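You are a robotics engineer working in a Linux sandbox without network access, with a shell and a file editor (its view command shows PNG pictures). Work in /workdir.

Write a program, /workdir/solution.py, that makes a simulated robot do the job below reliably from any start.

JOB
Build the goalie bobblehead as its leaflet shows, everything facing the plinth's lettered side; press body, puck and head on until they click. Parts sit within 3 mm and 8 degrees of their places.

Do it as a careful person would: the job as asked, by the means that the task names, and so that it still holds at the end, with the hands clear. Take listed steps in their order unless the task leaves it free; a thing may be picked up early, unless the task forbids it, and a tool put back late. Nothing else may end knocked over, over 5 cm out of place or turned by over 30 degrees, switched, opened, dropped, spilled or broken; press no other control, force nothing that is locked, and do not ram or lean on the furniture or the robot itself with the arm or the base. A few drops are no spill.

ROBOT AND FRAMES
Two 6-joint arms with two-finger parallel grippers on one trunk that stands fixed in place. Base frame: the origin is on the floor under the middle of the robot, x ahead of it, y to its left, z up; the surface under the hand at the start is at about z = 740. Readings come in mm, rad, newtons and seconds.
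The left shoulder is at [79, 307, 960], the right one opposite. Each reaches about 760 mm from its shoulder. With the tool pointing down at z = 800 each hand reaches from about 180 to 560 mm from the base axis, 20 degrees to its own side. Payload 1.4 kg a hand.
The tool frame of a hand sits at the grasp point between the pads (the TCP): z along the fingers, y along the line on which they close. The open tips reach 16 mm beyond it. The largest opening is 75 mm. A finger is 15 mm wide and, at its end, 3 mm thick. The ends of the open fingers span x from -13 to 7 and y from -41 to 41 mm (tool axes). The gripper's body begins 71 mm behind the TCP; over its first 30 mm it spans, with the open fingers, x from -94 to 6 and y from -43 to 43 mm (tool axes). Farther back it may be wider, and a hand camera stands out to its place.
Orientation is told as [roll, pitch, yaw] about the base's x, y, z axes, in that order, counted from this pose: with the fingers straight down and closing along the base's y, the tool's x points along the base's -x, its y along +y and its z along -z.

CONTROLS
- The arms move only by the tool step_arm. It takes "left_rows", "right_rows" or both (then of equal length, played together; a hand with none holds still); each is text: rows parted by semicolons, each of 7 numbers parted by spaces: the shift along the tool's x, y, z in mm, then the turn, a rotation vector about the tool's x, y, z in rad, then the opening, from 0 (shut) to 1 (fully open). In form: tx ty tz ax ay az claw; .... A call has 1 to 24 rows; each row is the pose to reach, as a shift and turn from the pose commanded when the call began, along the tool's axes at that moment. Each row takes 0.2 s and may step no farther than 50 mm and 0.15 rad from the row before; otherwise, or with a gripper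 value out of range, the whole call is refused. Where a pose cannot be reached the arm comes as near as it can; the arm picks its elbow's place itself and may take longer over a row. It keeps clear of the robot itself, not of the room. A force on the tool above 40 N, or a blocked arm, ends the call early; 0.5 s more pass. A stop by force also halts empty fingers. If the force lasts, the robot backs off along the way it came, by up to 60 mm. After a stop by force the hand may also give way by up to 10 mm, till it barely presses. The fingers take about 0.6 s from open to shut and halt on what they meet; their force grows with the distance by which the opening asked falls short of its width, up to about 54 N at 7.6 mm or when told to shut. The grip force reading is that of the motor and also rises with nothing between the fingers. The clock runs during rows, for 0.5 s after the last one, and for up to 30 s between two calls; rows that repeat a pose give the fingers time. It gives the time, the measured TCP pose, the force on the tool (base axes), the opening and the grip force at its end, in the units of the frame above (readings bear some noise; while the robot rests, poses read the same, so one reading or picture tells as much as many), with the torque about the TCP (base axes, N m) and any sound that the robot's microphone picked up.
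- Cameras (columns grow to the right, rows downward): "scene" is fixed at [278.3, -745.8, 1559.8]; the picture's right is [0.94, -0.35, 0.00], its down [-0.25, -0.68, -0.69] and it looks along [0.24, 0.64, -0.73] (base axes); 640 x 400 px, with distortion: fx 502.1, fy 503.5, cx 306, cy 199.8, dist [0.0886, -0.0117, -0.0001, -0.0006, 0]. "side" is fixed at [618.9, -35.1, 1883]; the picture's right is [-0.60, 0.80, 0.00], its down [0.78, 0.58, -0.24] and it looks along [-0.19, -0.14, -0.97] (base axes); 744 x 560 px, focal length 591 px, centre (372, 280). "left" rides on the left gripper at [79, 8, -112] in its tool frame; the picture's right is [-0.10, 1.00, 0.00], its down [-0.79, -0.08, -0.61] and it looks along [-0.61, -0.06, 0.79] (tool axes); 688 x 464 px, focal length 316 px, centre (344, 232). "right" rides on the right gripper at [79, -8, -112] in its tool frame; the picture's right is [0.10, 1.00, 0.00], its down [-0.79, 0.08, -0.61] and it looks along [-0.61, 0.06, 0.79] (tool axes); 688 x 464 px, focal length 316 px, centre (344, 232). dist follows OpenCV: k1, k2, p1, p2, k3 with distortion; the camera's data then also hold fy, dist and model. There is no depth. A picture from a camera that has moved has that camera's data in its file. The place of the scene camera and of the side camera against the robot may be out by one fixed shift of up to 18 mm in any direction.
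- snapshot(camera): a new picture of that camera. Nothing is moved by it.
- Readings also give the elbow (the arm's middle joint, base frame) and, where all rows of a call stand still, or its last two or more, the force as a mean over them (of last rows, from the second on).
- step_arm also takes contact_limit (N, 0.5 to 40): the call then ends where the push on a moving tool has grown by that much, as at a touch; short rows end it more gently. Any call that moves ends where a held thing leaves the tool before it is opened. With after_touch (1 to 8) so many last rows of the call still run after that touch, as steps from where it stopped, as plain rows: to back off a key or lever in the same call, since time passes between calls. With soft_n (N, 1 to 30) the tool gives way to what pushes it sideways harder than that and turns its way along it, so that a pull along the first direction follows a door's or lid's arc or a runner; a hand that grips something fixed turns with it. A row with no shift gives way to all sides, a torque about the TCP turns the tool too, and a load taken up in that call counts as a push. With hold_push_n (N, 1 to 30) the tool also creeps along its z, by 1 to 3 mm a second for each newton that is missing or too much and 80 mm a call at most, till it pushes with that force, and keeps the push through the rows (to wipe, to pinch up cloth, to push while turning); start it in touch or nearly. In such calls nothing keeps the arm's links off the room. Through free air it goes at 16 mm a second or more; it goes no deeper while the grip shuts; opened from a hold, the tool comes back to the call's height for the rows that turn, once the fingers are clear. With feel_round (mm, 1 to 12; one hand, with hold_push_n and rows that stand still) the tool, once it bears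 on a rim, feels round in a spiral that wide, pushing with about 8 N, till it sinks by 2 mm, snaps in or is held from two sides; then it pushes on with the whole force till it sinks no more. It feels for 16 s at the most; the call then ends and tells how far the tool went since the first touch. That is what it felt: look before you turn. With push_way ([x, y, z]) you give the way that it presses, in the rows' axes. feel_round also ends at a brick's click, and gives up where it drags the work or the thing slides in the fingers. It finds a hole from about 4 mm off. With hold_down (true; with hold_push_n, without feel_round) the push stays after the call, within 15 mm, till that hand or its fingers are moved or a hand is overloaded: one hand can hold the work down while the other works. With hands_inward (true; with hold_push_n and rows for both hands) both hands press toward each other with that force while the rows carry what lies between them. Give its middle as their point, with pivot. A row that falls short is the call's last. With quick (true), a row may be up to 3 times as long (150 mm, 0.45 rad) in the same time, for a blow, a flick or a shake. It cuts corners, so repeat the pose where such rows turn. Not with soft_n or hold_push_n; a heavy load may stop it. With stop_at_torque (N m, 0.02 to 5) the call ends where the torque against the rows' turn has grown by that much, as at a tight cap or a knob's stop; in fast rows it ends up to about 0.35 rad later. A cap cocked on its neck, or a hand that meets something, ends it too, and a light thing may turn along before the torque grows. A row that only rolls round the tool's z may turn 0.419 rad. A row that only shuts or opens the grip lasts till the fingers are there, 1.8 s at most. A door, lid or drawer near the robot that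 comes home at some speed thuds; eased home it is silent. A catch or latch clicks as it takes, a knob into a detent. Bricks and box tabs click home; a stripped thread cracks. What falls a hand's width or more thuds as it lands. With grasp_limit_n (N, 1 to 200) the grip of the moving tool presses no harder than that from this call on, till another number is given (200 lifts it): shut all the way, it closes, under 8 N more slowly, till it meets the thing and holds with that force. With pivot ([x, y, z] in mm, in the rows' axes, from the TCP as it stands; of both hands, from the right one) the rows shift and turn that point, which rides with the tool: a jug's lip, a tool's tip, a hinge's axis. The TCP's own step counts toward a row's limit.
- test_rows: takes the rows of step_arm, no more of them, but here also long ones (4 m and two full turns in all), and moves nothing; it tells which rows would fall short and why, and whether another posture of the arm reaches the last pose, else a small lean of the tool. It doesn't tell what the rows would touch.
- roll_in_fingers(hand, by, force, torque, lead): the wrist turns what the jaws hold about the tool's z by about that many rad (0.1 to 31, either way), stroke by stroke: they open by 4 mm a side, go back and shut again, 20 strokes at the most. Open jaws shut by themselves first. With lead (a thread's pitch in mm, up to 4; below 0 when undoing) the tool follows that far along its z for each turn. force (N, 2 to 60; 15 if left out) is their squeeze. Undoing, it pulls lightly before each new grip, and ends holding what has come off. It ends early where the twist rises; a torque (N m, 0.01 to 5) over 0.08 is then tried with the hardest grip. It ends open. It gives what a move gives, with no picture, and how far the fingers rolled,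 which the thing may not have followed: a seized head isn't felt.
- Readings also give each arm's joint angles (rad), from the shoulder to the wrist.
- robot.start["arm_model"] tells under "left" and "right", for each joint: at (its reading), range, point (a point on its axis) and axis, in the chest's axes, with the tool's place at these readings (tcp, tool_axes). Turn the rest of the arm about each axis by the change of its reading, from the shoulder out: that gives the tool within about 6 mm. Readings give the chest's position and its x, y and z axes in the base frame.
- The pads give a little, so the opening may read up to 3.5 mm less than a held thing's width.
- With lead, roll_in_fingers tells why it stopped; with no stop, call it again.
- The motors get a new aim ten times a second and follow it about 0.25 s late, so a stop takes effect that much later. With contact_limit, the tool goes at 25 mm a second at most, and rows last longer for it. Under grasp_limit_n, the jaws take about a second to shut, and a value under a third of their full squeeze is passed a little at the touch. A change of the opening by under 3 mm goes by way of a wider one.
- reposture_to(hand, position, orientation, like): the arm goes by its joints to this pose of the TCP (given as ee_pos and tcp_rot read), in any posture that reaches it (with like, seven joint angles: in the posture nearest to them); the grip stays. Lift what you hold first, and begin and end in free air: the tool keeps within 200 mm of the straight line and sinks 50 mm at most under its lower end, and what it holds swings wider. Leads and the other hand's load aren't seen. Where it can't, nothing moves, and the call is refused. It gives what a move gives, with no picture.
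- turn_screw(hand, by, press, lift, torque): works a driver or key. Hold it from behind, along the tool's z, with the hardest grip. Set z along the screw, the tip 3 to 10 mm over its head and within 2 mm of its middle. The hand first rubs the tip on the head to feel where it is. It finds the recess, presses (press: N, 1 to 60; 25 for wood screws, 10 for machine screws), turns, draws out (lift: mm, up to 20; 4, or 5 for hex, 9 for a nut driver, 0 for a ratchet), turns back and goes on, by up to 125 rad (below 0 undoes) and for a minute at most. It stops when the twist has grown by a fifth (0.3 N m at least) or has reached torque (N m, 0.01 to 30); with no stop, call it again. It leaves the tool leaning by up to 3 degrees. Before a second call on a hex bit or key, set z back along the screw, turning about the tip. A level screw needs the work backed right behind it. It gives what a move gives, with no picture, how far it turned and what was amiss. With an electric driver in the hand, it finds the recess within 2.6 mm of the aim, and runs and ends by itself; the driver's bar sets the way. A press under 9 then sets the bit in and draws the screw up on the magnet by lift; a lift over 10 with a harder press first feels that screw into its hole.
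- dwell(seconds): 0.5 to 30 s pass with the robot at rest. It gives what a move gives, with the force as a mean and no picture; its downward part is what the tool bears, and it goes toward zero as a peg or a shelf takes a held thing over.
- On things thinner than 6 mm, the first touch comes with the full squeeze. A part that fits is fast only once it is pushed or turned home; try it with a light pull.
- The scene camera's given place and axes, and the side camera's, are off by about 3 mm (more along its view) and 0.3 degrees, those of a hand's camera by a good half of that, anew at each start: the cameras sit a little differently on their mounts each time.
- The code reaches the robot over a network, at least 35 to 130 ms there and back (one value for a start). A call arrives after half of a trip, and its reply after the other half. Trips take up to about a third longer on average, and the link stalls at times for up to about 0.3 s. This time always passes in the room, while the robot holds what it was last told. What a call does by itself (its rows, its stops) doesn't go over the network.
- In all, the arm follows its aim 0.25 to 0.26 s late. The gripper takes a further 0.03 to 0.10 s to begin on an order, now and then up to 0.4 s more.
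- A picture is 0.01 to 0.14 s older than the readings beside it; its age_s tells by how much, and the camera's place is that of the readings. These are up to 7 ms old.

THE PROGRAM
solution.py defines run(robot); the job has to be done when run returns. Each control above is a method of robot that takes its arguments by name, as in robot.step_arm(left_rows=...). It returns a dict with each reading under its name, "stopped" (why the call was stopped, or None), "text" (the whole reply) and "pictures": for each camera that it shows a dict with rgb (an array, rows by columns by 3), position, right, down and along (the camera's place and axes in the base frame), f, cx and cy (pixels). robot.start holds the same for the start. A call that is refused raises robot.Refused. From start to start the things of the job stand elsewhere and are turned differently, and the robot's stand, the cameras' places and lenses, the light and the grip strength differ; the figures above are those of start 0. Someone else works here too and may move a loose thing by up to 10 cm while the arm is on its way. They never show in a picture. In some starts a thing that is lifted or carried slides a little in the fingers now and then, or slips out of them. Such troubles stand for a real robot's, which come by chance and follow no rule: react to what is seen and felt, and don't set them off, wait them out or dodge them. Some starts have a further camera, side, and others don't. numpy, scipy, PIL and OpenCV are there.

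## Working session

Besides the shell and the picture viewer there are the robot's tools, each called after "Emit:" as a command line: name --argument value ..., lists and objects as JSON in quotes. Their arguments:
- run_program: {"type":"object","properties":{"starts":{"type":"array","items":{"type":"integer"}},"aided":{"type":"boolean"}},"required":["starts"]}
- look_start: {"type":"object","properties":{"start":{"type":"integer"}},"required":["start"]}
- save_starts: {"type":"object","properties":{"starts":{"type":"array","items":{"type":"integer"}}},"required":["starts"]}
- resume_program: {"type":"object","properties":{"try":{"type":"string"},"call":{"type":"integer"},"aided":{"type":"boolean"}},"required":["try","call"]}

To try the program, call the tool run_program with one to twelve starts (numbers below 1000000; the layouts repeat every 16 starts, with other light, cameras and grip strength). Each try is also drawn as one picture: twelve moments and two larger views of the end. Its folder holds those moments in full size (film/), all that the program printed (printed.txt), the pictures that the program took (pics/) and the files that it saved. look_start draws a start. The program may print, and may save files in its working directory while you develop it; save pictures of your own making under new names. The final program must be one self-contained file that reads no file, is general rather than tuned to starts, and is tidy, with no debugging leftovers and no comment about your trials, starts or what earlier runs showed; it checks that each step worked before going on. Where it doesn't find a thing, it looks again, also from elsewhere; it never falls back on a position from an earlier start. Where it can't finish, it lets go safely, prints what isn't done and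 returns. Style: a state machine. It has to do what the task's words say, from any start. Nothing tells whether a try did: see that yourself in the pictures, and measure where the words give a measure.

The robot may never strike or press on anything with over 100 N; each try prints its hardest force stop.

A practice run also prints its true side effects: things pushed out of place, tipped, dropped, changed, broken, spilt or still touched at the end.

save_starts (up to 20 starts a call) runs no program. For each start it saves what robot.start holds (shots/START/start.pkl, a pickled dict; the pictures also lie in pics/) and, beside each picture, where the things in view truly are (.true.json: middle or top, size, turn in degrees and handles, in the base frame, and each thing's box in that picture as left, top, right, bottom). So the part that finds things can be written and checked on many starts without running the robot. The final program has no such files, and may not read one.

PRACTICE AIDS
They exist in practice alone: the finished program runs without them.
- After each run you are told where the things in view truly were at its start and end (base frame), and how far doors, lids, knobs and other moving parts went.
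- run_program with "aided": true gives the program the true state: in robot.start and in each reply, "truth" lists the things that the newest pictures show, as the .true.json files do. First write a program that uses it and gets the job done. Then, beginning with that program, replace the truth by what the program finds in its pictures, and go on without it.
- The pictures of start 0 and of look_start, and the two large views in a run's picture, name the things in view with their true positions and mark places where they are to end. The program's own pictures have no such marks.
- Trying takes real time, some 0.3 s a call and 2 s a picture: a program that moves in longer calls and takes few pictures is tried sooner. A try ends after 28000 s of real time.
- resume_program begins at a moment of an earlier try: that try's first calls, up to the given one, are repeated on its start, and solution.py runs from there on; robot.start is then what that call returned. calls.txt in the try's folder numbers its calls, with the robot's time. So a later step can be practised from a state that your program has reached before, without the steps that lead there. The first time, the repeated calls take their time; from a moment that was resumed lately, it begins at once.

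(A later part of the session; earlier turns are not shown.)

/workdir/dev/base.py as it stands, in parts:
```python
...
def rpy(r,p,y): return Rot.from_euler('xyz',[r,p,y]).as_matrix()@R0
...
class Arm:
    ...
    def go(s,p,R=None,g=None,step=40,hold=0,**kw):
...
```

View /tmp/a.png

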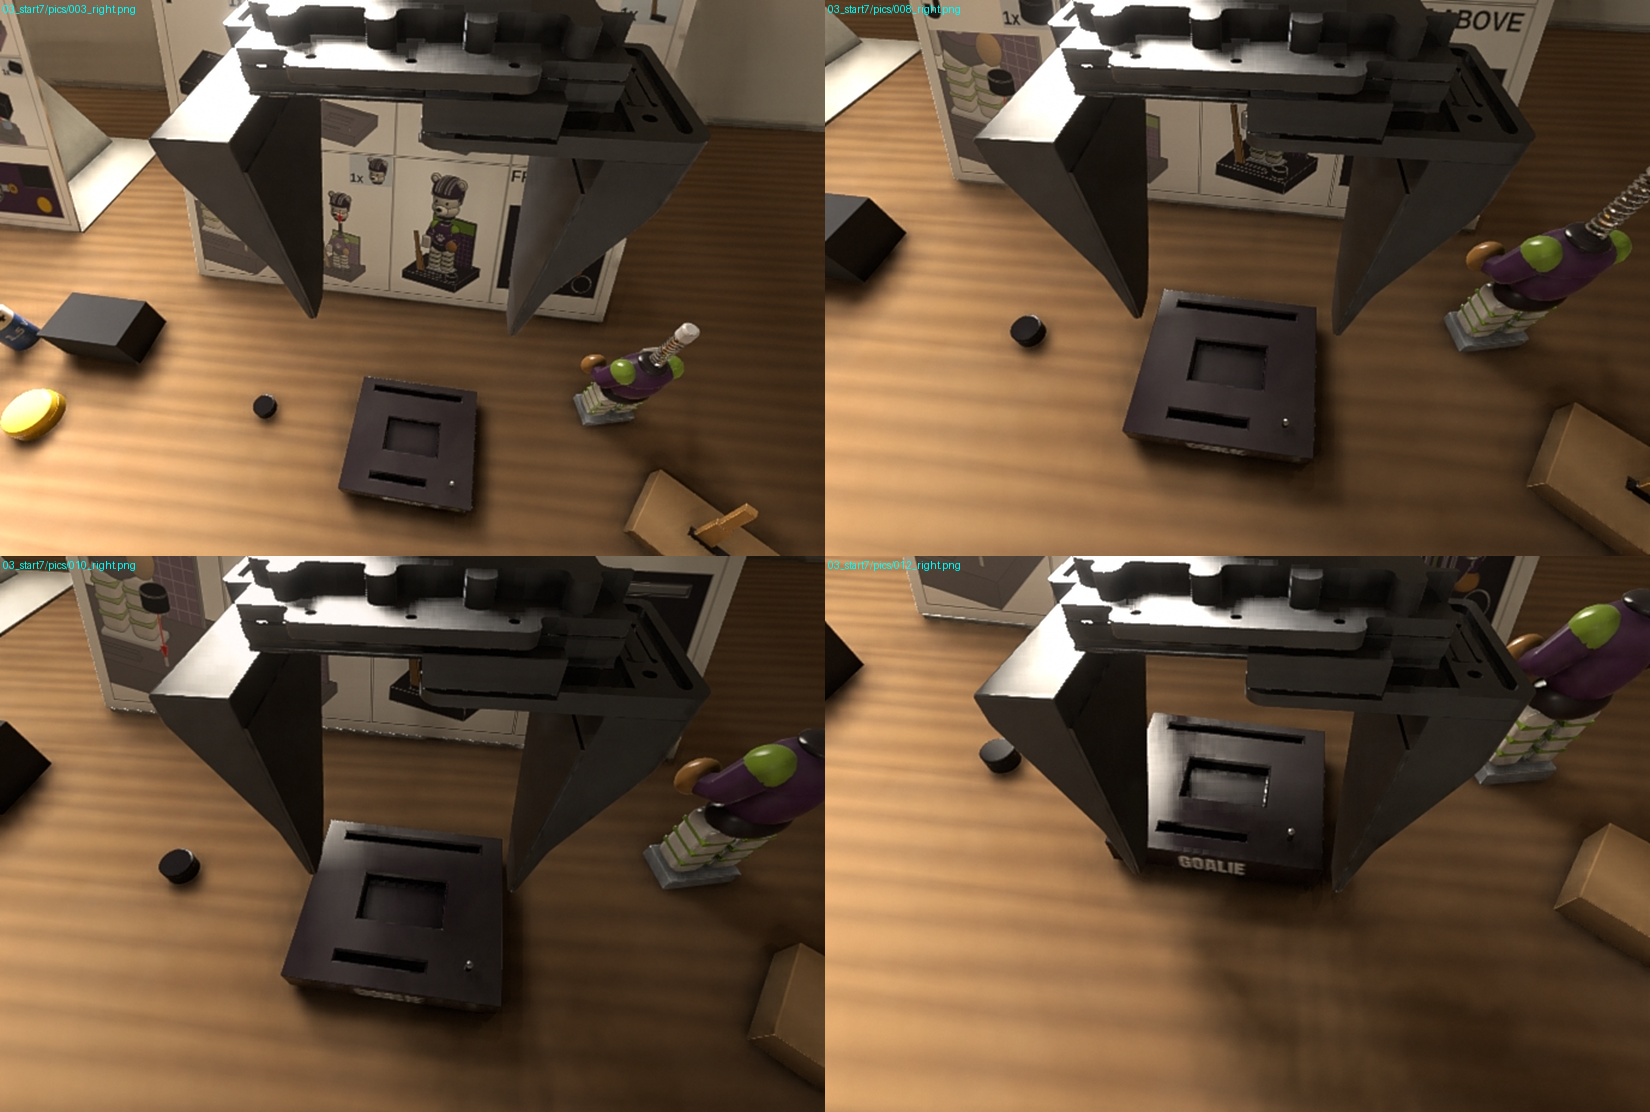

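View /tmp/b.png

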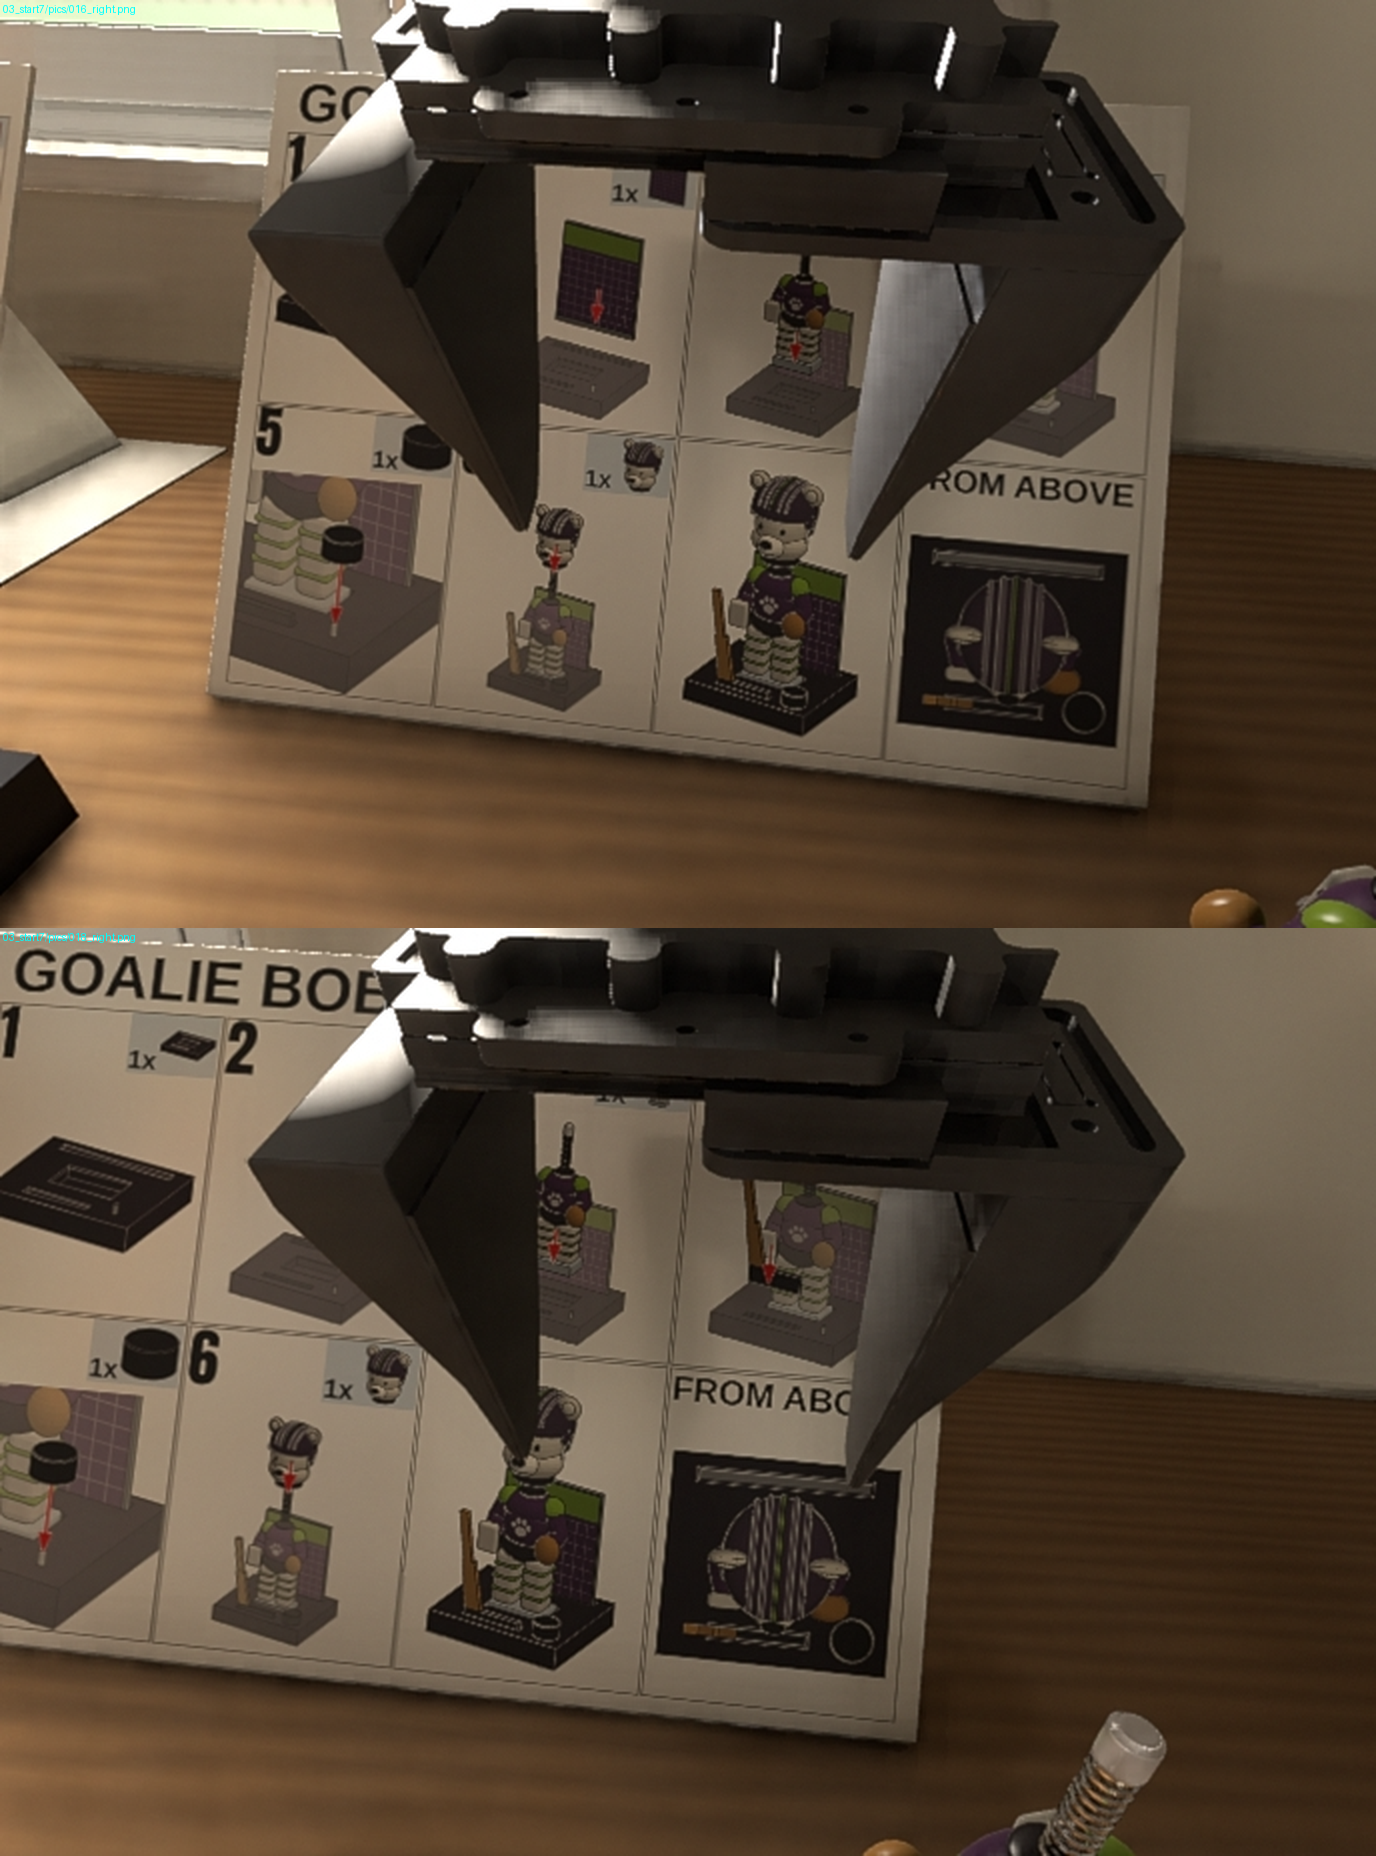

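```bash
cd /workdir; cat >> dev/base.py <<'EOF'
class Kin:
    def __init__(s,start,side):
        m=start['arm_model'][side]; k=[0,1,3,4,5,6]
        s.k=k; s.at=np.array(m['at'])[k]; s.rng=np.array(m['range'])[k]
        s.pt=np.array(m['point'])[k]+np.array(start['chest position']); s.ax=np.array(m['axis'])[k]; s.ax/=np.linalg.norm(s.ax,axis=1)[:,None]
        s.tcp=np.array(m['tcp'])+np.array(start['chest position']); s.Rt=Rot.from_matrix(np.array(m['tool_axes']).T).as_matrix()
    def fk(s,q,jac=False):
        R=np.eye(3); t=np.zeros(3); ax=[]; pt=[]
        for j in range(6):
            ax.append(R@s.ax[j]); pt.append(R@s.pt[j]+t)
            Q=Rot.from_rotvec(s.ax[j]*(q[j]-s.at[j])).as_matrix()
            t=t+R@(s.pt[j]-Q@s.pt[j]); R=R@Q
        p=R@s.tcp+t; R=R@s.Rt
        if not jac: return p,R
        ax=np.array(ax); pt=np.array(pt)
        return p,R,np.vstack([np.cross(ax,p-pt).T,ax.T])
    def ik(s,p,R,q):
        q=np.array(q,float)
        for _ in range(50):
            a,B,J=s.fk(q,True); e=np.r_[p-a,200*Rot.from_matrix(R@B.T).as_rotvec()]; J[3:]*=200
            if np.abs(e).max()<1e-4: break
            d=np.linalg.solve(J.T@J+1*np.eye(6),J.T@e); q+=d*min(1,0.4/np.abs(d).max())
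        return q
EOF
cat dev/base.py > solution.py; cat >> solution.py <<'EOF'
def run(robot):
    A=Arm(robot,'right'); L=Arm(robot,'left'); K=Kin(robot.start,'right')
    log=[]
    L.go([300,300,980])
    q=K.at.copy()
    def goq(qc,tag,hold=0,snap=False):
        p,R=K.fk(qc); r=A.go(p,R,hold=hold)
        pic=robot.snapshot(camera='right')['pictures']['right'] if snap else None
        log.append(dict(tag=tag,qc=qc.copy(),r={k:v for k,v in r.items() if k not in('truth',)},pic=pic))
    A.go([400,-100,950])
    q0=K.ik(np.array([410,-100,880.]),rpy(0,0,0),q)
    goq(q0,'init')
    for j in range(6):
        amp=[0.03,0.04,0.05,0.06,0.06,0.06][j]
        seq=list(np.linspace(0,1,5)[1:])+list(np.linspace(1,-1,17)[1:])+list(np.linspace(-1,0,9)[1:])
        for i,a in enumerate(seq):
            qc=q0.copy(); qc[j]+=a*amp
            goq(qc,f'j{j}',snap=i in(3,7,11,15,19,23,27))
    for i in range(3):
        r=robot.dwell(seconds=3); print(r['right_ee_pos'],r['right_tcp_rot'])
    pickle.dump((robot.start,log),open('log.pkl','wb'))
EOF
```

```text
(no output)
```

Emit:
run_program --starts '[7]'

```text
start 7: the program ran to its end; ended at 145 s after 216 calls; force stops 0; side effects: none; picture: runs/004_start7/film.png
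truly, at the start (base frame, mm): backdrop board middle [307.0, -394.0, 791.0], turned -123.0 degrees; goalie stick middle [364.0, -307.0, 787.0], turned -123.0 degrees; goalie body middle [460.0, -253.0, 786.0], turned 105.0 degrees; tiny puck middle [414.0, 28.0, 745.0], turned -165.0 degrees; polar bear head middle [236.0, -170.0, 772.0], turned 12.0 degrees; slotted rest middle [333.0, -354.0, 748.0], turned -123.0 degrees; neck spring middle [454.0, -254.0, 855.0], turned to -0.0 degrees (shut 0.0, open 10.0); bobblehead plinth middle [405.0, -100.0, 752.0], turned -90.0 degrees; yellow button cap middle [380.0, 220.0, 749.0], turned -90.0 degrees; battery cover middle [460.0, 200.0, 758.0], turned -90.0 degrees; goalie bobblehead leaflet middle [636.0, -56.0, 873.0], turned -90.0 degrees; blue battery middle [380.0, 288.0, 765.0], turned -90.0 degrees; blue battery middle [445.0, 288.0, 765.0], turned -90.0 degrees
truly, at the end (base frame, mm): backdrop board middle [307.0, -394.0, 791.0], turned -123.0 degrees; goalie stick middle [364.0, -307.0, 787.0], turned -123.0 degrees; goalie body middle [460.0, -253.0, 786.0], turned 105.0 degrees; tiny puck middle [414.0, 28.0, 745.0], turned -165.0 degrees; polar bear head middle [236.0, -170.0, 772.0], turned 12.0 degrees; bobblehead plinth middle [405.0, -100.0, 752.0], turned -90.0 degrees; neck spring middle [454.0, -254.0, 855.0], turned to -0.0 degrees (shut 0.0, open 10.0); blue battery middle [380.0, 288.0, 765.0], turned -90.0 degrees; goalie bobblehead leaflet middle [636.0, -56.0, 873.0], turned -90.0 degrees; thumb nut middle [380.0, 350.0, 747.0], turned -90.0 degrees; yellow button cap middle [380.0, 220.0, 749.0], turned -90.0 degrees; blue battery middle [445.0, 288.0, 765.0], turned -90.0 degrees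; thumb nut middle [445.0, 350.0, 747.0], turned -90.0 degrees; battery cover middle [460.0, 200.0, 758.0], turned -90.0 degrees; slotted rest middle [333.0, -354.0, 748.0], turned -123.0 degrees; goal light base middle [420.0, 537.0, 769.0], turned -90.0 degrees
truly, parts that move: neck spring turns from 0 (shut) to 10 (open) degrees: -0 at the start, -0 to -0 on the way, -0 at the end
 []
t 121.0 cmd [410.  -99.3 880. ] [ 0.     0.    -0.015] err [0.3 2.8 2.4] [ 0.5 -0.3 -1. ] F [-1.3, -0.9, 0.0] w 75.0 None []
t 121.7 cmd [410.  -99.7 880. ] [ 0.     0.    -0.008] err [0.9 2.5 2.4] [ 0.6 -0.4 -0.9] F [0.2, 0.4, 0.8] w 75.0 None []
t 122.5 cmd [ 410. -100.  880.] [ 0. -0. -0.] err [0.9 2.6 2.4] [ 0.6 -0.4 -1. ] F [0.2, 0.7, -0.2] w 75.0 None []
t 123.3 cmd [ 410.  -100.3  880. ] [-0.    -0.     0.007] err [0.9 2.7 2.4] [ 0.6 -0.4 -0.8] F [1.9, 0.8, 0.8] w 75.0 None []
t 124.0 cmd [ 410.  -100.7  880. ] [-0.    -0.     0.015] err [0.9 3.1 2.3] [ 0.6 -0.4 -1.3] F [2.8, 1.0, 0.6] w 75.0 None []
t 124.8 cmd [ 410. -101.  880.] [-0.    -0.     0.022] err [0.8 2.4 2.2] [ 0.6 -0.4 -1. ] F [0.3, -0.3, 0.3] w 75.0 None []
t 125.5 cmd [ 410.  -101.3  880. ] [-0.   -0.    0.03] err [0.6 2.6 2.1] [ 0.5 -0.4 -0.8] F [0.2, 0.9, -0.3] w 75.0 None []
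t 126.3 cmd [ 410.  -101.6  880. ] [-0.    -0.     0.037] err [0.6 2.8 2.1] [ 0.5 -0.4 -1.1] F [0.4, 0.4, 0.7] w 75.0 None []
t 127.1 cmd [ 410. -102.  880.] [-0.    -0.     0.045] err [0.9 2.6 2.1] [ 0.6 -0.4 -0.9] F [1.1, 0.8, 0.3] w 75.0 None []
t 127.8 cmd [ 410.1 -102.3  880. ] [-0.    -0.     0.052] err [0.7 3.  2.1] [ 0.5 -0.4 -1.2] F [0.4, -0.2, 0.3] w 75.0 None []
t 128.6 cmd [ 410.1 -102.6  880. ] [-0.   -0.    0.06] err [0.7 2.5 2.1] [ 0.6 -0.4 -1. ] F [1.2, 0.2, 0.6] w 75.0 None []
t 129.4 cmd [ 410.1 -102.3  880. ] [-0.    -0.     0.052] err [0.5 2.6 2.1] [ 0.5 -0.4 -0.3] F [0.8, -0.9, 0.1] w 75.0 None []
t 130.2 cmd [ 410. -102.  880.] [-0.    -0.     0.045] err [0.6 2.1 2.1] [ 0.6 -0.4  0. ] F [0.8, -0.6, 1.1] w 75.0 None []
t 131.0 cmd [ 410.  -101.6  880. ] [-0.    -0.     0.037] err [0.6 1.9 2.1] [ 0.5 -0.4  0.4] F [1.4, 0.5, -0.2] w 75.0 None []
t 131.7 cmd [ 410.  -101.3  880. ] [-0.   -0.    0.03] err [0.5 1.3 2.1] [ 0.5 -0.3  0.7] F [-1.2, -0.1, -0.5] w 75.0 None []
t 132.5 cmd [ 410. -101.  880.] [-0.    -0.     0.022] err [0.5 0.9 2.1] [ 0.5 -0.3  1. ] F [-0.4, -0.4, -1.0] w 75.0 None []
t 133.3 cmd [ 410.  -100.7  880. ] [-0.    -0.     0.015] err [0.4 1.9 1.8] [ 0.5 -0.4  0.6] F [1.9, 0.9, 0.2] w 75.0 None []
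t 134.0 cmd [ 410.  -100.3  880. ] [-0.    -0.     0.007] err [0.4 1.3 1.7] [ 0.5 -0.3  0.8] F [-0.6, -0.9, 0.2] w 75.0 None []
t 134.8 cmd [ 410. -100.  880.] [ 0. -0. -0.] err [0.2 1.7 1.8] [ 0.5 -0.3  0.8] F [1.2, 0.0, -0.1] w 75.0 None []
[410.1, -98.2, 881.9] [0.009, -0.005, 0.014]
[409.9, -98.2, 881.8] [0.009, -0.005, 0.014]
[409.8, -98.1, 881.8] [0.007, -0.005, 0.014]
```

```bash
cd /workdir; ls runs runs/004_start7; cat > dev/an1.py <<'EOF'
import sys,pickle; sys.path.insert(0,'dev')
from base import *
np.set_printoptions(linewidth=200,suppress=True)
start,log=pickle.load(open('runs/004_start7/log.pkl','rb'))
K=Kin(start,'right')
print(K.at)
for e in log:
    r=e['r']; q=np.array(r['right_joint angles'])[K.k]
    p,R=np.array(r['right_ee_pos']),rpy(*r['right_tcp_rot'])
    q2=K.ik(p,R,q)
    j=int(e['tag'][1]) if e['tag']!='init' else 0
    print(e['tag'],'%6.0f'%((e['qc'][j]-log[0]['qc'][j])*1000),((q-e['qc'])*1000).round(0),((q2-q)*1000).round(1))
EOF
python3 dev/an1.py; python3 -c "import matplotlib; print(matplotlib.__version__)"; pip list 2>/dev/null | head -50; which gcc g++ cc
```

```text
runs:
002_start7
003_start7
004_start7

runs/004_start7:
calls.txt
film
film.png
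log.pkl
pics
printed.txt
solution.py
[-0.19635 -0.011    1.92789  1.22382  1.58441 -0.21555]
init      0 [  8. -18.  -9.  36.   5. -16.] [0.4 0.4 0.5 0.4 0.7 0.4]
j0      8 [  1. -18.  -7.   7.   5. -11.] [-0.1  1.3 -0.9 -1.   0.6 -0.2]
j0     15 [ -2. -16.  -7.   7.   5.  -9.] [-0.5  1.3 -3.8  1.1  1.1  0.4]
j0     23 [ -7. -16.  -7.   7.   5.  -7.] [ 0.2  0.1 -2.6  1.6  2.  -0.8]
j0     30 [ -6. -16.  -9.   7.   5.  -7.] [ 0.2  2.  -3.2  2.8  0.6  0.1]
j0     26 [ -2. -16.  -9.   7.   5.  -7.] [ 0.7  2.  -2.9  2.4  0.6 -1.4]
j0     23 [ -0. -16.  -7.   7.   5.  -7.] [ 0.9  2.2 -5.1  2.5  0.6 -1.2]
j0     19 [  4. -16.  -7.   7.   5.  -7.] [-0.6  1.3 -2.5  0.7  0.6 -0.7]
j0     15 [  4. -16.  -7.   7.   5.  -7.] [-0.3 -0.7  0.7 -1.4  1.1 -0.4]
j0     11 [  8. -16.  -7.   7.   5.  -7.] [-1.   0.9 -1.6  1.1  0.2 -1.1]
j0      8 [ 10. -16.  -7.   7.   5.  -7.] [ 0.1  1.1 -1.6  0.9  0.2 -1.9]
j0      4 [  9. -16.  -3.   3.   5.  -9.] [-1.1  3.  -5.7  4.5  0.6  0.9]
j0      0 [  8. -16.  -3.   3.   5.  -7.] [ 0.4  0.7 -1.3  1.   0.2 -0.7]
j0     -4 [  9. -16.  -3.   3.   5.  -9.] [-1.   1.3 -2.3  1.4  0.2  0.9]
j0     -8 [  9. -16.  -2.   3.   5.  -7.] [-0.6 -0.4  2.  -2.2  0.2 -1.6]
j0    -11 [ 10. -16.   0.   3.   5.  -7.] [-0.9  1.4 -3.6  1.4 -0.7 -0.9]
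j0    -15 [  8. -16.   0.   3.   5.  -9.] [-0.4  1.2 -1.9 -0.  -0.7 -0.5]
j0    -19 [ 10. -16.   0.   1.   5.  -7.] [-0.9  0.2 -0.7  1.7 -0.7 -0.9]
j0    -23 [  9. -16.   0.   1.   5.  -9.] [ 0.3  1.9 -2.4  2.6  1.1  0.2]
j0    -26 [ 11. -16.   0.   1.   5.  -9.] [-1.   1.2 -1.2  2.1  1.1  1. ]
j0    -30 [  9. -16.   0.   1.   5.  -9.] [ 0.1  1.5 -1.6  2.3  1.1  0.1]
j0    -26 [  6. -16.   0.   1.   5.  -7.] [ 0.1  1.5 -1.4  1.9  1.1 -1.9]
j0    -23 [  3. -16.   0.   1.   5.  -7.] [-0.6  1.3 -1.   1.8  1.1 -1.6]
j0    -19 [  1. -16.   0.   1.   5.  -7.] [ 0.6  0.5  0.8  0.8  1.1 -0.4]
j0    -15 [ -1. -16.   0.   1.   5.  -7.] [-0.3  2.3 -1.9  3.5  0.2 -0.4]
j0    -11 [ -2. -16.   0.   1.   5.  -7.] [-1.3  1.9 -1.2  3.2  0.2 -1.3]
j0     -8 [ -6. -16.   0.   1.   5.  -7.] [-0.6  2.1 -1.2  3.   0.2 -0.6]
j0     -4 [ -5. -16.   0.   1.   5.  -7.] [-1.2  2.9 -2.2  3.1  0.2 -1.2]
j0      0 [ -6. -16.   0.   3.   5.  -7.] [ 0.2  2.1 -1.6  1.4  0.2 -0.8]
j1     10 [ -6. -24.   2.   1.   5.  -7.] [ 0.1 -0.2 -1.5  1.6  0.2 -0.9]
j1     20 [ -6. -32.   2.   1.   5.  -7.] [ 0.9  1.1 -1.7  2.1  0.6 -0.1]
j1     30 [ -6. -28.   2.   1.   5.  -7.] [ 0.5  0.2 -1.5  2.6 -0.7 -2.5]
j1     40 [ -6. -33.   4.   1.   3.  -7.] [ 1.2  1.3 -2.8  1.3  0.9 -1.8]
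j1     35 [ -6. -26.   4.   1.   5.  -7.] [ 0.9  0.2 -1.5  0.3 -0.7 -2.1]
j1     30 [ -4. -21.   4.   3.   5.  -7.] [-1.  -0.1 -0.8 -2.  -0.7 -2. ]
j1     25 [ -4. -16.   4.   1.   5.  -7.] [-0.8  1.  -3.1  1.2 -0.7 -1.8]
j1     20 [ -4. -11.   2.   3.   5.  -7.] [-1.   0.7 -1.  -0.6 -0.7 -2. ]
j1     15 [-4. -6.  4.  3.  5. -7.] [-0.8 -0.2 -2.  -0.8 -0.7 -1.8]
j1     10 [-4. -1.  2.  1.  5. -7.] [-0.5  0.3 -1.7  1.6 -0.2 -1.5]
j1      5 [-4.  4.  2.  3.  5. -7.] [-1.4 -0.1 -1.8  0.9 -0.7 -2.4]
j1      0 [-4.  7.  2.  1.  5. -7.] [-0.8  2.3 -2.9  2.8 -0.2 -1.8]
j1     -5 [-4. 12.  2.  3.  5. -7.] [-1.1  1.6 -2.   1.4 -0.7 -2.1]
j1    -10 [-4. 17.  2.  3.  5. -7.] [-1.5  1.7 -3.5  1.6 -1.1 -2.5]
j1    -15 [-4. 22.  2.  5.  5. -7.] [-0.3  0.  -1.4  0.4 -0.7 -1.3]
j1    -20 [-4. 27.  2.  1.  5. -7.] [-0.1 -1.2 -0.2 -0.5  0.7 -1.1]
j1    -25 [-4. 30.  2.  3.  5. -7.] [ 0.3  2.2 -2.6  1.2  1.5  0.3]
j1    -30 [-4. 30.  2.  1.  5. -7.] [-0.4  0.5 -1.4 -0.3 -0.7 -1.4]
j1    -35 [-4. 33.  2.  3.  5. -7.] [ 0.1  0.9 -2.3  0.2 -0.7 -0.9]
j1    -40 [-4. 31.  2.  3.  5. -7.] [-0.4 -0.4  0.1 -1.9 -1.2 -1.4]
j1    -35 [-4. 24.  4. -2.  5. -7.] [-0.2  0.3 -2.3  1.6 -0.7 -0.2]
j1    -30 [-4. 19.  4. -2.  5. -7.] [-0.2  0.5 -1.7  0.9 -0.7 -0.2]
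j1    -25 [-4. 14.  4. -2.  5. -7.] [-0.5 -0.1 -0.2  0.9 -1.2 -0.5]
j1    -20 [-2.  9.  4. -4.  5. -7.] [-1.5  0.8 -1.4  2.3 -0.7 -1.5]
j1    -15 [-2.  4.  4. -2.  5. -7.] [-0.8  0.8 -1.   0.8  1.1 -0.8]
j1    -10 [-2. -1.  5. -4.  5. -7.] [-1.4  0.5 -1.2  1.3 -0.7 -1.4]
j1     -5 [-2. -6.  5. -2.  5. -7.] [-1.5  0.3  0.6 -1.3 -1.2 -1.5]
j1      0 [ -2. -11.   5.  -4.   5.  -7.] [-1.4  0.8 -0.7  1.5 -1.2 -1.4]
j2     12 [ -2. -11.  -7.  -2.   5.  -7.] [-0.6  2.7 -3.1  2.7 -0.3 -1.6]
j2     25 [-2. -9. -7. -2.  3. -7.] [-1.2  0.2 -2.2 -0.4 -0.  -1.2]
j2     38 [-2. -9. -2. -2.  5. -7.] [ 0.1 -0.3  0.4 -0.3  0.7  0. ]
j2     50 [-2. -9.  1. -2.  5. -7.] [-0.5  0.4 -2.7  0.8 -1.1 -0.8]
j2     44 [-2. -9.  5.  0.  3. -7.] [-1.6  1.2 -1.6  0.7 -0.   0.1]
j2     38 [-2. -9. 12.  0.  5. -7.] [-0.6  1.3 -1.6  1.1 -1.1 -0.9]
j2     31 [-2. -9. 18.  0.  5. -7.] [ 0.1  0.7 -1.5  0.2  0.7 -0.2]
j2     25 [-2. -9. 24. -2.  5. -7.] [-1.1  1.2 -2.4  1.7 -1.1 -0.4]
j2     19 [-2. -9. 14.  0.  5. -7.] [-0.   1.9 -2.9  2.6 -0.2 -1.1]
j2     12 [-2. -9. 21.  0.  5. -7.] [ 0.1 -1.2 -0.2 -1.5 -0.2  0. ]
j2      6 [-2. -9. 20. -2.  5. -7.] [-0.3 -0.2 -1.3  0.5 -1.1 -0.3]
j2      0 [-2. -9. 18. -2.  5. -7.] [-1.4  0.1 -1.4  1.5 -1.1 -0.4]
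j2     -6 [-2. -9. 15. -2.  5. -7.] [ 0.2 -0.5 -0.1  0.1 -0.7  0.2]
j2    -12 [-2. -9. 22. -2.  5. -6.] [ 0.4 -0.6 -0.6 -0.3 -0.3 -0.6]
j2    -19 [-2. -9. 21. -4.  5. -6.] [ 0.2  0.1 -2.7  2.5  0.2 -0.8]
j2    -25 [ -2. -11.  20.  -4.   5.  -7.] [ 0.2  2.  -2.7  2.   0.6 -0.9]
j2    -31 [ -2. -11.  15.  -2.   5.  -7.] [-0.4  1.3  0.4 -0.3 -1.6 -0.5]
j2    -38 [ -2. -11.  21.  -4.   5.  -6.] [ 0.2  1.5 -1.2  0.4  0.2 -1. ]
j2    -44 [ -2. -11.  16.  -4.   5.  -7.] [-0.1  2.1 -2.2  0.6  0.2 -0.5]
j2    -50 [ -2. -11.  12.  -4.   5.  -7.] [-0.7  2.9 -2.7  2.3 -0.3 -1.2]
j2    -44 [ -2. -11.   6.  -4.   5.  -7.] [-0.4  2.2 -2.1  0.3 -0.3 -1. ]
j2    -38 [ -2. -11.  -0.  -4.   5.  -6.] [-1.   2.1 -1.5 -0.2 -0.2 -0.6]
j2    -31 [-2. -9. -7. -4.  5. -7.] [-0.2 -0.5 -0.1 -1.  -0.3 -0.8]
j2    -25 [-1. -9. -1. -4.  5. -6.] [ 0.3 -0.1 -0.5 -1.   1.6 -0.1]
j2    -19 [-1. -9. -7. -4.  5. -6.] [-0.3  2.4 -3.8  2.5  0.2 -0.6]
j2    -12 [-1. -9.  3. -4.  5. -6.] [ 0.6  1.5 -4.4  2.8  0.7  0.5]
j2     -6 [-1. -9. -6. -4.  5. -6.] [ 0.   1.1 -1.8  1.6 -1.1 -0.1]
j2      0 [-1. -9. -9. -4.  5. -6.] [ 0.1  0.7 -1.   0.9 -0.2 -0. ]
j3     15 [ -1.  -9.  -2. -15.   5.  -6.] [ 0.3  1.5 -2.3  0.7  0.2  0.3]
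j3     30 [ -2.  -9.  -2. -18.   3.  -6.] [ 0.1  2.  -3.1  2.   1.3 -0.9]
j3     45 [ -1.  -9.  -2. -21.   3.  -6.] [-0.3 -0.2  0.6 -1.7  0.9 -0.3]
j3     60 [ -1.  -9.  -2. -13.   3.  -6.] [-0.5  0.7 -0.8 -0.  -0.  -0.8]
j3     52 [-2. -9. -2. -4.  3. -6.] [ 0.4  1.1 -1.5  1.9  0.9 -0.9]
j3     45 [-2. -9. -2.  3.  3. -6.] [ 0.5  0.8 -0.6  1.3  0.9 -0.8]
j3     38 [-1. -9. -2. 10.  5. -6.] [ 0.2  1.3 -1.4  0.9 -0.3  0. ]
j3     30 [-1. -9. -2. 10.  5. -6.] [-0.2  0.4 -0.3 -0.5 -0.7 -0.3]
j3     22 [-1. -9. -2.  9.  5. -6.] [ 0.3  2.4 -2.4  2.  -0.7  0.2]
j3     15 [-1. -9. -2. 13.  5. -6.] [-0.5  1.5 -1.3  2.1 -1.6 -0.6]
j3      8 [-1. -9. -2. 15.  5. -6.] [-0.3  0.7  0.2  1.2 -0.7 -1.3]
j3      0 [-1. -9. -2. 19.  5. -6.] [ 0.3  1.5 -0.2  0.6 -0.2 -0.7]
j3     -8 [-1. -9. -2. 16.  5. -6.] [ 0.   0.8 -0.1 -0.2 -0.7  0. ]
j3    -15 [-1. -9. -2. 15.  5. -6.] [-0.3  1.9 -1.1  0.9 -0.7 -0.3]
j3    -22 [-1. -9. -2. 16.  5. -6.] [-0.7  1.   0.2 -0.5 -1.1 -0.7]
j3    -30 [-1. -9. -2. 16.  5. -6.] [ 0.6  1.4 -0.2  0.7  0.7  0.5]
j3    -38 [-1. -7. -2. 18.  5. -6.] [-0.1 -0.5  0.3 -0.3 -0.7 -0.3]
j3    -45 [-1. -7. -2. 18.  5. -6.] [-0.1 -1.6  0.1  0.5 -0.2 -0.4]
j3    -52 [-1. -7. -2. 11.  5. -6.] [-0.1 -0.8 -0.2 -0.6 -0.2  0.4]
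j3    -60 [-1. -7. -2. 14.  5. -6.] [ 0.7  1.3 -3.6  3.7  0.2  0.1]
j3    -52 [-1. -7. -2. -0.  5. -6.] [ 0.2 -0.6  0.1  0.9 -0.2  0.4]
j3    -45 [-1. -7. -2. -6.  5. -6.] [ 0.2 -0.9  0.7 -0.5 -0.7 -0.5]
j3    -38 [ -1.  -7.  -2. -13.   5.  -6.] [ 0.5 -0.2 -0.9  0.4 -0.7 -0.2]
j3    -30 [ -1.  -7.  -2. -16.   5.  -6.] [ 0.7 -0.1 -0.9 -0.2 -0.6  0.1]
j3    -22 [ -2.  -7.  -2. -16.   3.  -6.] [-0.3  0.  -0.6  1.3  1.3  0.2]
j3    -15 [ -1.  -7.  -2. -19.   5.  -6.] [ 1.2 -0.6 -0.3  1.5  0.3  0.8]
j3     -8 [ -2.  -7.  -2. -19.   3.  -6.] [-0.2  1.4 -2.7  2.1  0.9 -0.5]
j3      0 [ -2.  -7.  -2. -16.   3.  -6.] [-0.1 -0.   0.2 -0.1  1.3 -0.2]
j4     15 [-1. -7. -2. -7. -8. -6.] [-1.2 -0.4  0.5  0.4 -1.8 -2.2]
j4     30 [ -1.  -7.  -2.  -9. -14.  -6.] [-0.8 -0.8  1.7 -1.5 -1.4 -0.9]
j4     45 [ -2.  -7.  -2.  -7. -19.  -6.] [ 0.7  0.1  0.6 -0.6  0.7 -0.3]
j4     60 [ -1.  -7.  -2.  -7. -13.  -6.] [ 0.1  1.3 -0.3  0.8 -1.1  0.4]
j4     52 [-1. -7. -2. -7. -5. -6.] [ 1.5  0.5  0.3  0.   1.6 -0.2]
j4     45 [-1. -7.  0. -4.  0. -6.] [ 1.4  0.8 -2.9  0.8  2.3  1.7]
j4     38 [-1. -7. -2. -6.  8. -6.] [ 1.1  2.8 -4.5  4.4  0.   1.3]
j4     30 [-1. -7. -2. -6. 13. -6.] [ 0.5  1.5 -1.9  2.2  0.2  0.7]
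j4     22 [-1. -7.  0. -6. 18. -6.] [ 0.2  1.1 -3.4  3.3 -0.8  0.4]
j4     15 [ 1. -7.  0. -6. 20. -6.] [-0.6  1.7 -3.8  3.5  0.6  1.5]
j4      8 [-1. -7. -2. -6. 17. -6.] [ 1.3  0.1 -0.1 -0.5  1.3  1.4]
j4      0 [-1. -7.  0. -6. 16. -6.] [-0.1  0.8 -2.2  2.8 -0.5 -0.1]
j4     -8 [-1. -7.  0. -4. 18. -6.] [ 1.  -0.6 -0.4 -0.4  1.5  1. ]
j4    -15 [ 1. -7.  0. -4. 22. -6.] [-1.   0.3 -0.7 -0.6 -1.3  1. ]
j4    -22 [-1. -7.  0. -7. 19. -6.] [ 0.8  0.9 -2.3  1.6 -0.6  0.8]
j4    -30 [-1. -7.  0. -6. 18. -6.] [ 0.8  0.7 -1.4  1.3 -1.1  0.9]
j4    -38 [-1. -7.  0. -6. 17. -6.] [ 0.8 -0.3  0.1  0.8  1.2  0.9]
j4    -45 [-1. -7.  0. -7. 15. -6.] [-0.2  1.7 -2.   1.9  1.2  2. ]
j4    -52 [ 1. -7.  0. -6. 20. -6.] [-0.3 -0.9  1.7 -1.2  0.2 -0. ]
j4    -60 [ 1. -7.  0. -6. 20. -4.] [-0.5  0.  -0.5  1.5  0.9 -0.1]
j4    -52 [ 1. -7.  0. -6. 13. -4.] [-0.5  0.  -0.5  1.5  0.9 -0.1]
j4    -45 [-1. -7.  0. -6.  6. -4.] [ 0.2  1.2 -2.5  2.3 -0.1 -1.4]
j4    -38 [ 1. -7.  0. -6. -1. -6.] [-0.1  0.4 -1.6  1.3  2.6  0.2]
j4    -30 [-1. -7.  0. -4. -7. -6.] [ 0.   0.4 -0.9  0.4 -0.3  0.4]
j4    -22 [ -1.  -7.   0.  -4. -12.  -6.] [ 0.2  0.7 -1.4  1.  -1.4  0.5]
j4    -15 [  1.  -7.   0.  -6. -11.  -4.] [-0.9  3.  -3.9  2.8 -0.1 -0.7]
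j4     -8 [  1.  -7.   0.  -6. -10.  -4.] [-0.7  1.8 -2.2  2.7 -0.5 -0.6]
j4      0 [ -1.  -7.   0.  -6. -14.  -4.] [ 1.2  0.8 -0.7  1.3  0.4 -0.8]
j5     15 [ -1.  -7.   0.  -4. -12. -16.] [ 0.9 -0.3  1.9 -1.8 -0.6  0.9]
j5     30 [  1.  -7.   0.  -4. -11. -17.] [-0.4  0.5  0.6 -0.5  0.3  1.6]
j5     45 [  1.  -7.   0.  -6. -11. -18.] [-0.6 -0.3  0.9  0.9  0.9  1.4]
j5     60 [  1.  -7.   0.  -6.  -9. -15.] [-0.7  2.3 -3.   2.1 -0.9 -0.7]
j5     52 [ 1. -7.  0. -4. -9. -7.] [ 0.2  1.2 -1.1  0.3  0.9  0.2]
j5     45 [ 1. -7.  0. -6. -7.  0.] [-0.   0.7 -0.3  0.2 -0.2 -0. ]
j5     37 [ 1. -7.  0. -4. -7.  6.] [-0.1  1.2 -0.7  0.4 -0.3 -0.1]
j5     30 [ 1. -7.  0. -4. -7. 13.] [-0.1  1.2 -0.4  0.1 -0.3 -0.1]
j5     23 [ 1. -7.  0. -6. -7. 19.] [ 0.6  1.8 -2.   1.9  1.5  0.6]
j5     15 [ 1. -7.  0. -4. -5. 19.] [ 0.6  1.6 -1.5  2.3  0.2  0.7]
j5      8 [-1. -7.  0. -6. -7. 15.] [ 1.2  0.6 -0.2  1.3  1.3  1.2]
j5      0 [-1. -7.  0. -6. -7. 19.] [ 0.8  0.2  0.5  0.5  0.4 -1.2]
j5     -8 [ 1. -7.  0. -6. -5. 16.] [-0.3  1.4 -1.4  1.9 -0.8 -0.3]
j5    -15 [ 1. -7.  0. -6. -5. 23.] [-0.3  1.4 -1.1  1.5 -0.8 -0.3]
j5    -23 [-1. -7.  2. -6. -7. 17.] [ 0.8  0.2 -0.7  0.4  1.   0.8]
j5    -30 [ 1. -7.  2. -6. -5. 16.] [ 0.1  0.8 -1.2  0.8 -0.2 -0.9]
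j5    -37 [ 1. -7.  2. -6. -5. 22.] [ 0.   0.8 -1.2  0.8 -0.2 -1. ]
j5    -45 [-1. -7.  2. -6. -7. 17.] [ 0.9  0.9 -1.4  0.1 -0.1 -2.1]
j5    -52 [ 1. -7.  2. -6. -5. 23.] [-0.1  1.7 -2.8  1.6 -0.3 -0. ]
j5    -60 [-1. -7.  2. -6. -7. 16.] [ 1.   0.7 -1.1  0.5  0.6  1. ]
j5    -52 [ 1. -7.  2. -6. -5.  9.] [ 0.7  1.5 -2.4  1.5 -0.5 -1.3]
j5    -45 [ 1. -7.  2. -6. -7.  1.] [-0.2  0.5 -0.7  0.4  0.6 -0.2]
j5    -37 [ 1. -7.  2. -6. -5. -4.] [ 0.6  1.3 -2.2  1.4 -0.5 -1.4]
j5    -30 [  1.  -7.   2.  -6.  -5. -12.] [-0.5  2.1 -3.1  3.3 -1.3  0.5]
j5    -23 [ -1.  -7.   2.  -4.  -7. -18.] [ 1.4  2.1 -3.2  1.8  1.6  1.5]
j5    -15 [  1.  -7.   2.  -6.  -5. -10.] [ 0.9  0.9 -0.2 -0.2 -0.3  0.9]
j5     -8 [  1.  -7.   2.  -6.  -5. -12.] [-0.2  2.1 -1.5  1.6 -1.1 -0.2]
j5      0 [  3.  -7.   2.  -6.  -5. -13.] [-1.2  2.  -1.7  1.9 -1.   0.8]Traceback (most recent call last):
  File "<string>", line 1, in <module>
    import matplotlib; print(matplotlib.__version__)
    ^^^^^^^^^^^^^^^^^
ModuleNotFoundError: No module named 'matplotlib'
which: no gcc in (/usr/local/sbin:/usr/local/bin:/usr/sbin:/usr/bin:/sbin:/bin)
which: no g++ in (/usr/local/sbin:/usr/local/bin:/usr/sbin:/usr/bin:/sbin:/bin)
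which: no cc in (/usr/local/sbin:/usr/local/bin:/usr/sbin:/usr/bin:/sbin:/bin)
```

```bash
cd /workdir; cat > dev/util.py <<'EOF'
import sys,pickle,json,glob,os
import numpy as np, cv2
from PIL import Image, ImageDraw
from scipy.spatial.transform import Rotation as Rot
np.set_printoptions(linewidth=200,suppress=True)
def load(f):
    d=json.load(open(f[:-4]+'.json')); d['rgb']=np.array(Image.open(f).convert('RGB'))
    for k in('position','right','down','along'): d[k]=np.array(d[k],float)
    return d
def zoom(rgb,box,s,out=None,gamma=1.0,grid=0,rot=False):
    x0,y0,x1,y1=box
    im=(255*(rgb[y0:y1,x0:x1]/255.)**gamma).astype(np.uint8)
    im=cv2.resize(im,None,fx=s,fy=s,interpolation=cv2.INTER_CUBIC)
    if grid:
        for x in range(-(-x0//grid)*grid,x1,grid):
            X=int((x-x0+.5)*s); cv2.line(im,(X,0),(X,8),(0,255,255),1); cv2.putText(im,str(x),(X-10,20),0,.35,(0,255,255))
        for y in range(-(-y0//grid)*grid,y1,grid):
            Y=int((y-y0+.5)*s); cv2.line(im,(0,Y),(8,Y),(0,255,255),1); cv2.putText(im,str(y),(10,Y+4),0,.35,(0,255,255))
    if rot: im=im[::-1,::-1]
    if out: Image.fromarray(im).save(out)
    return im
EOF
python3 -c "
import sys; sys.path.insert(0,'dev')
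from util import *
p=load('runs/003_start7/pics/010_right.png')
zoom(p['rgb'],(255,70,470,255),7,'/tmp/a.png',0.55,20)
"
```

```text
(no output)
```

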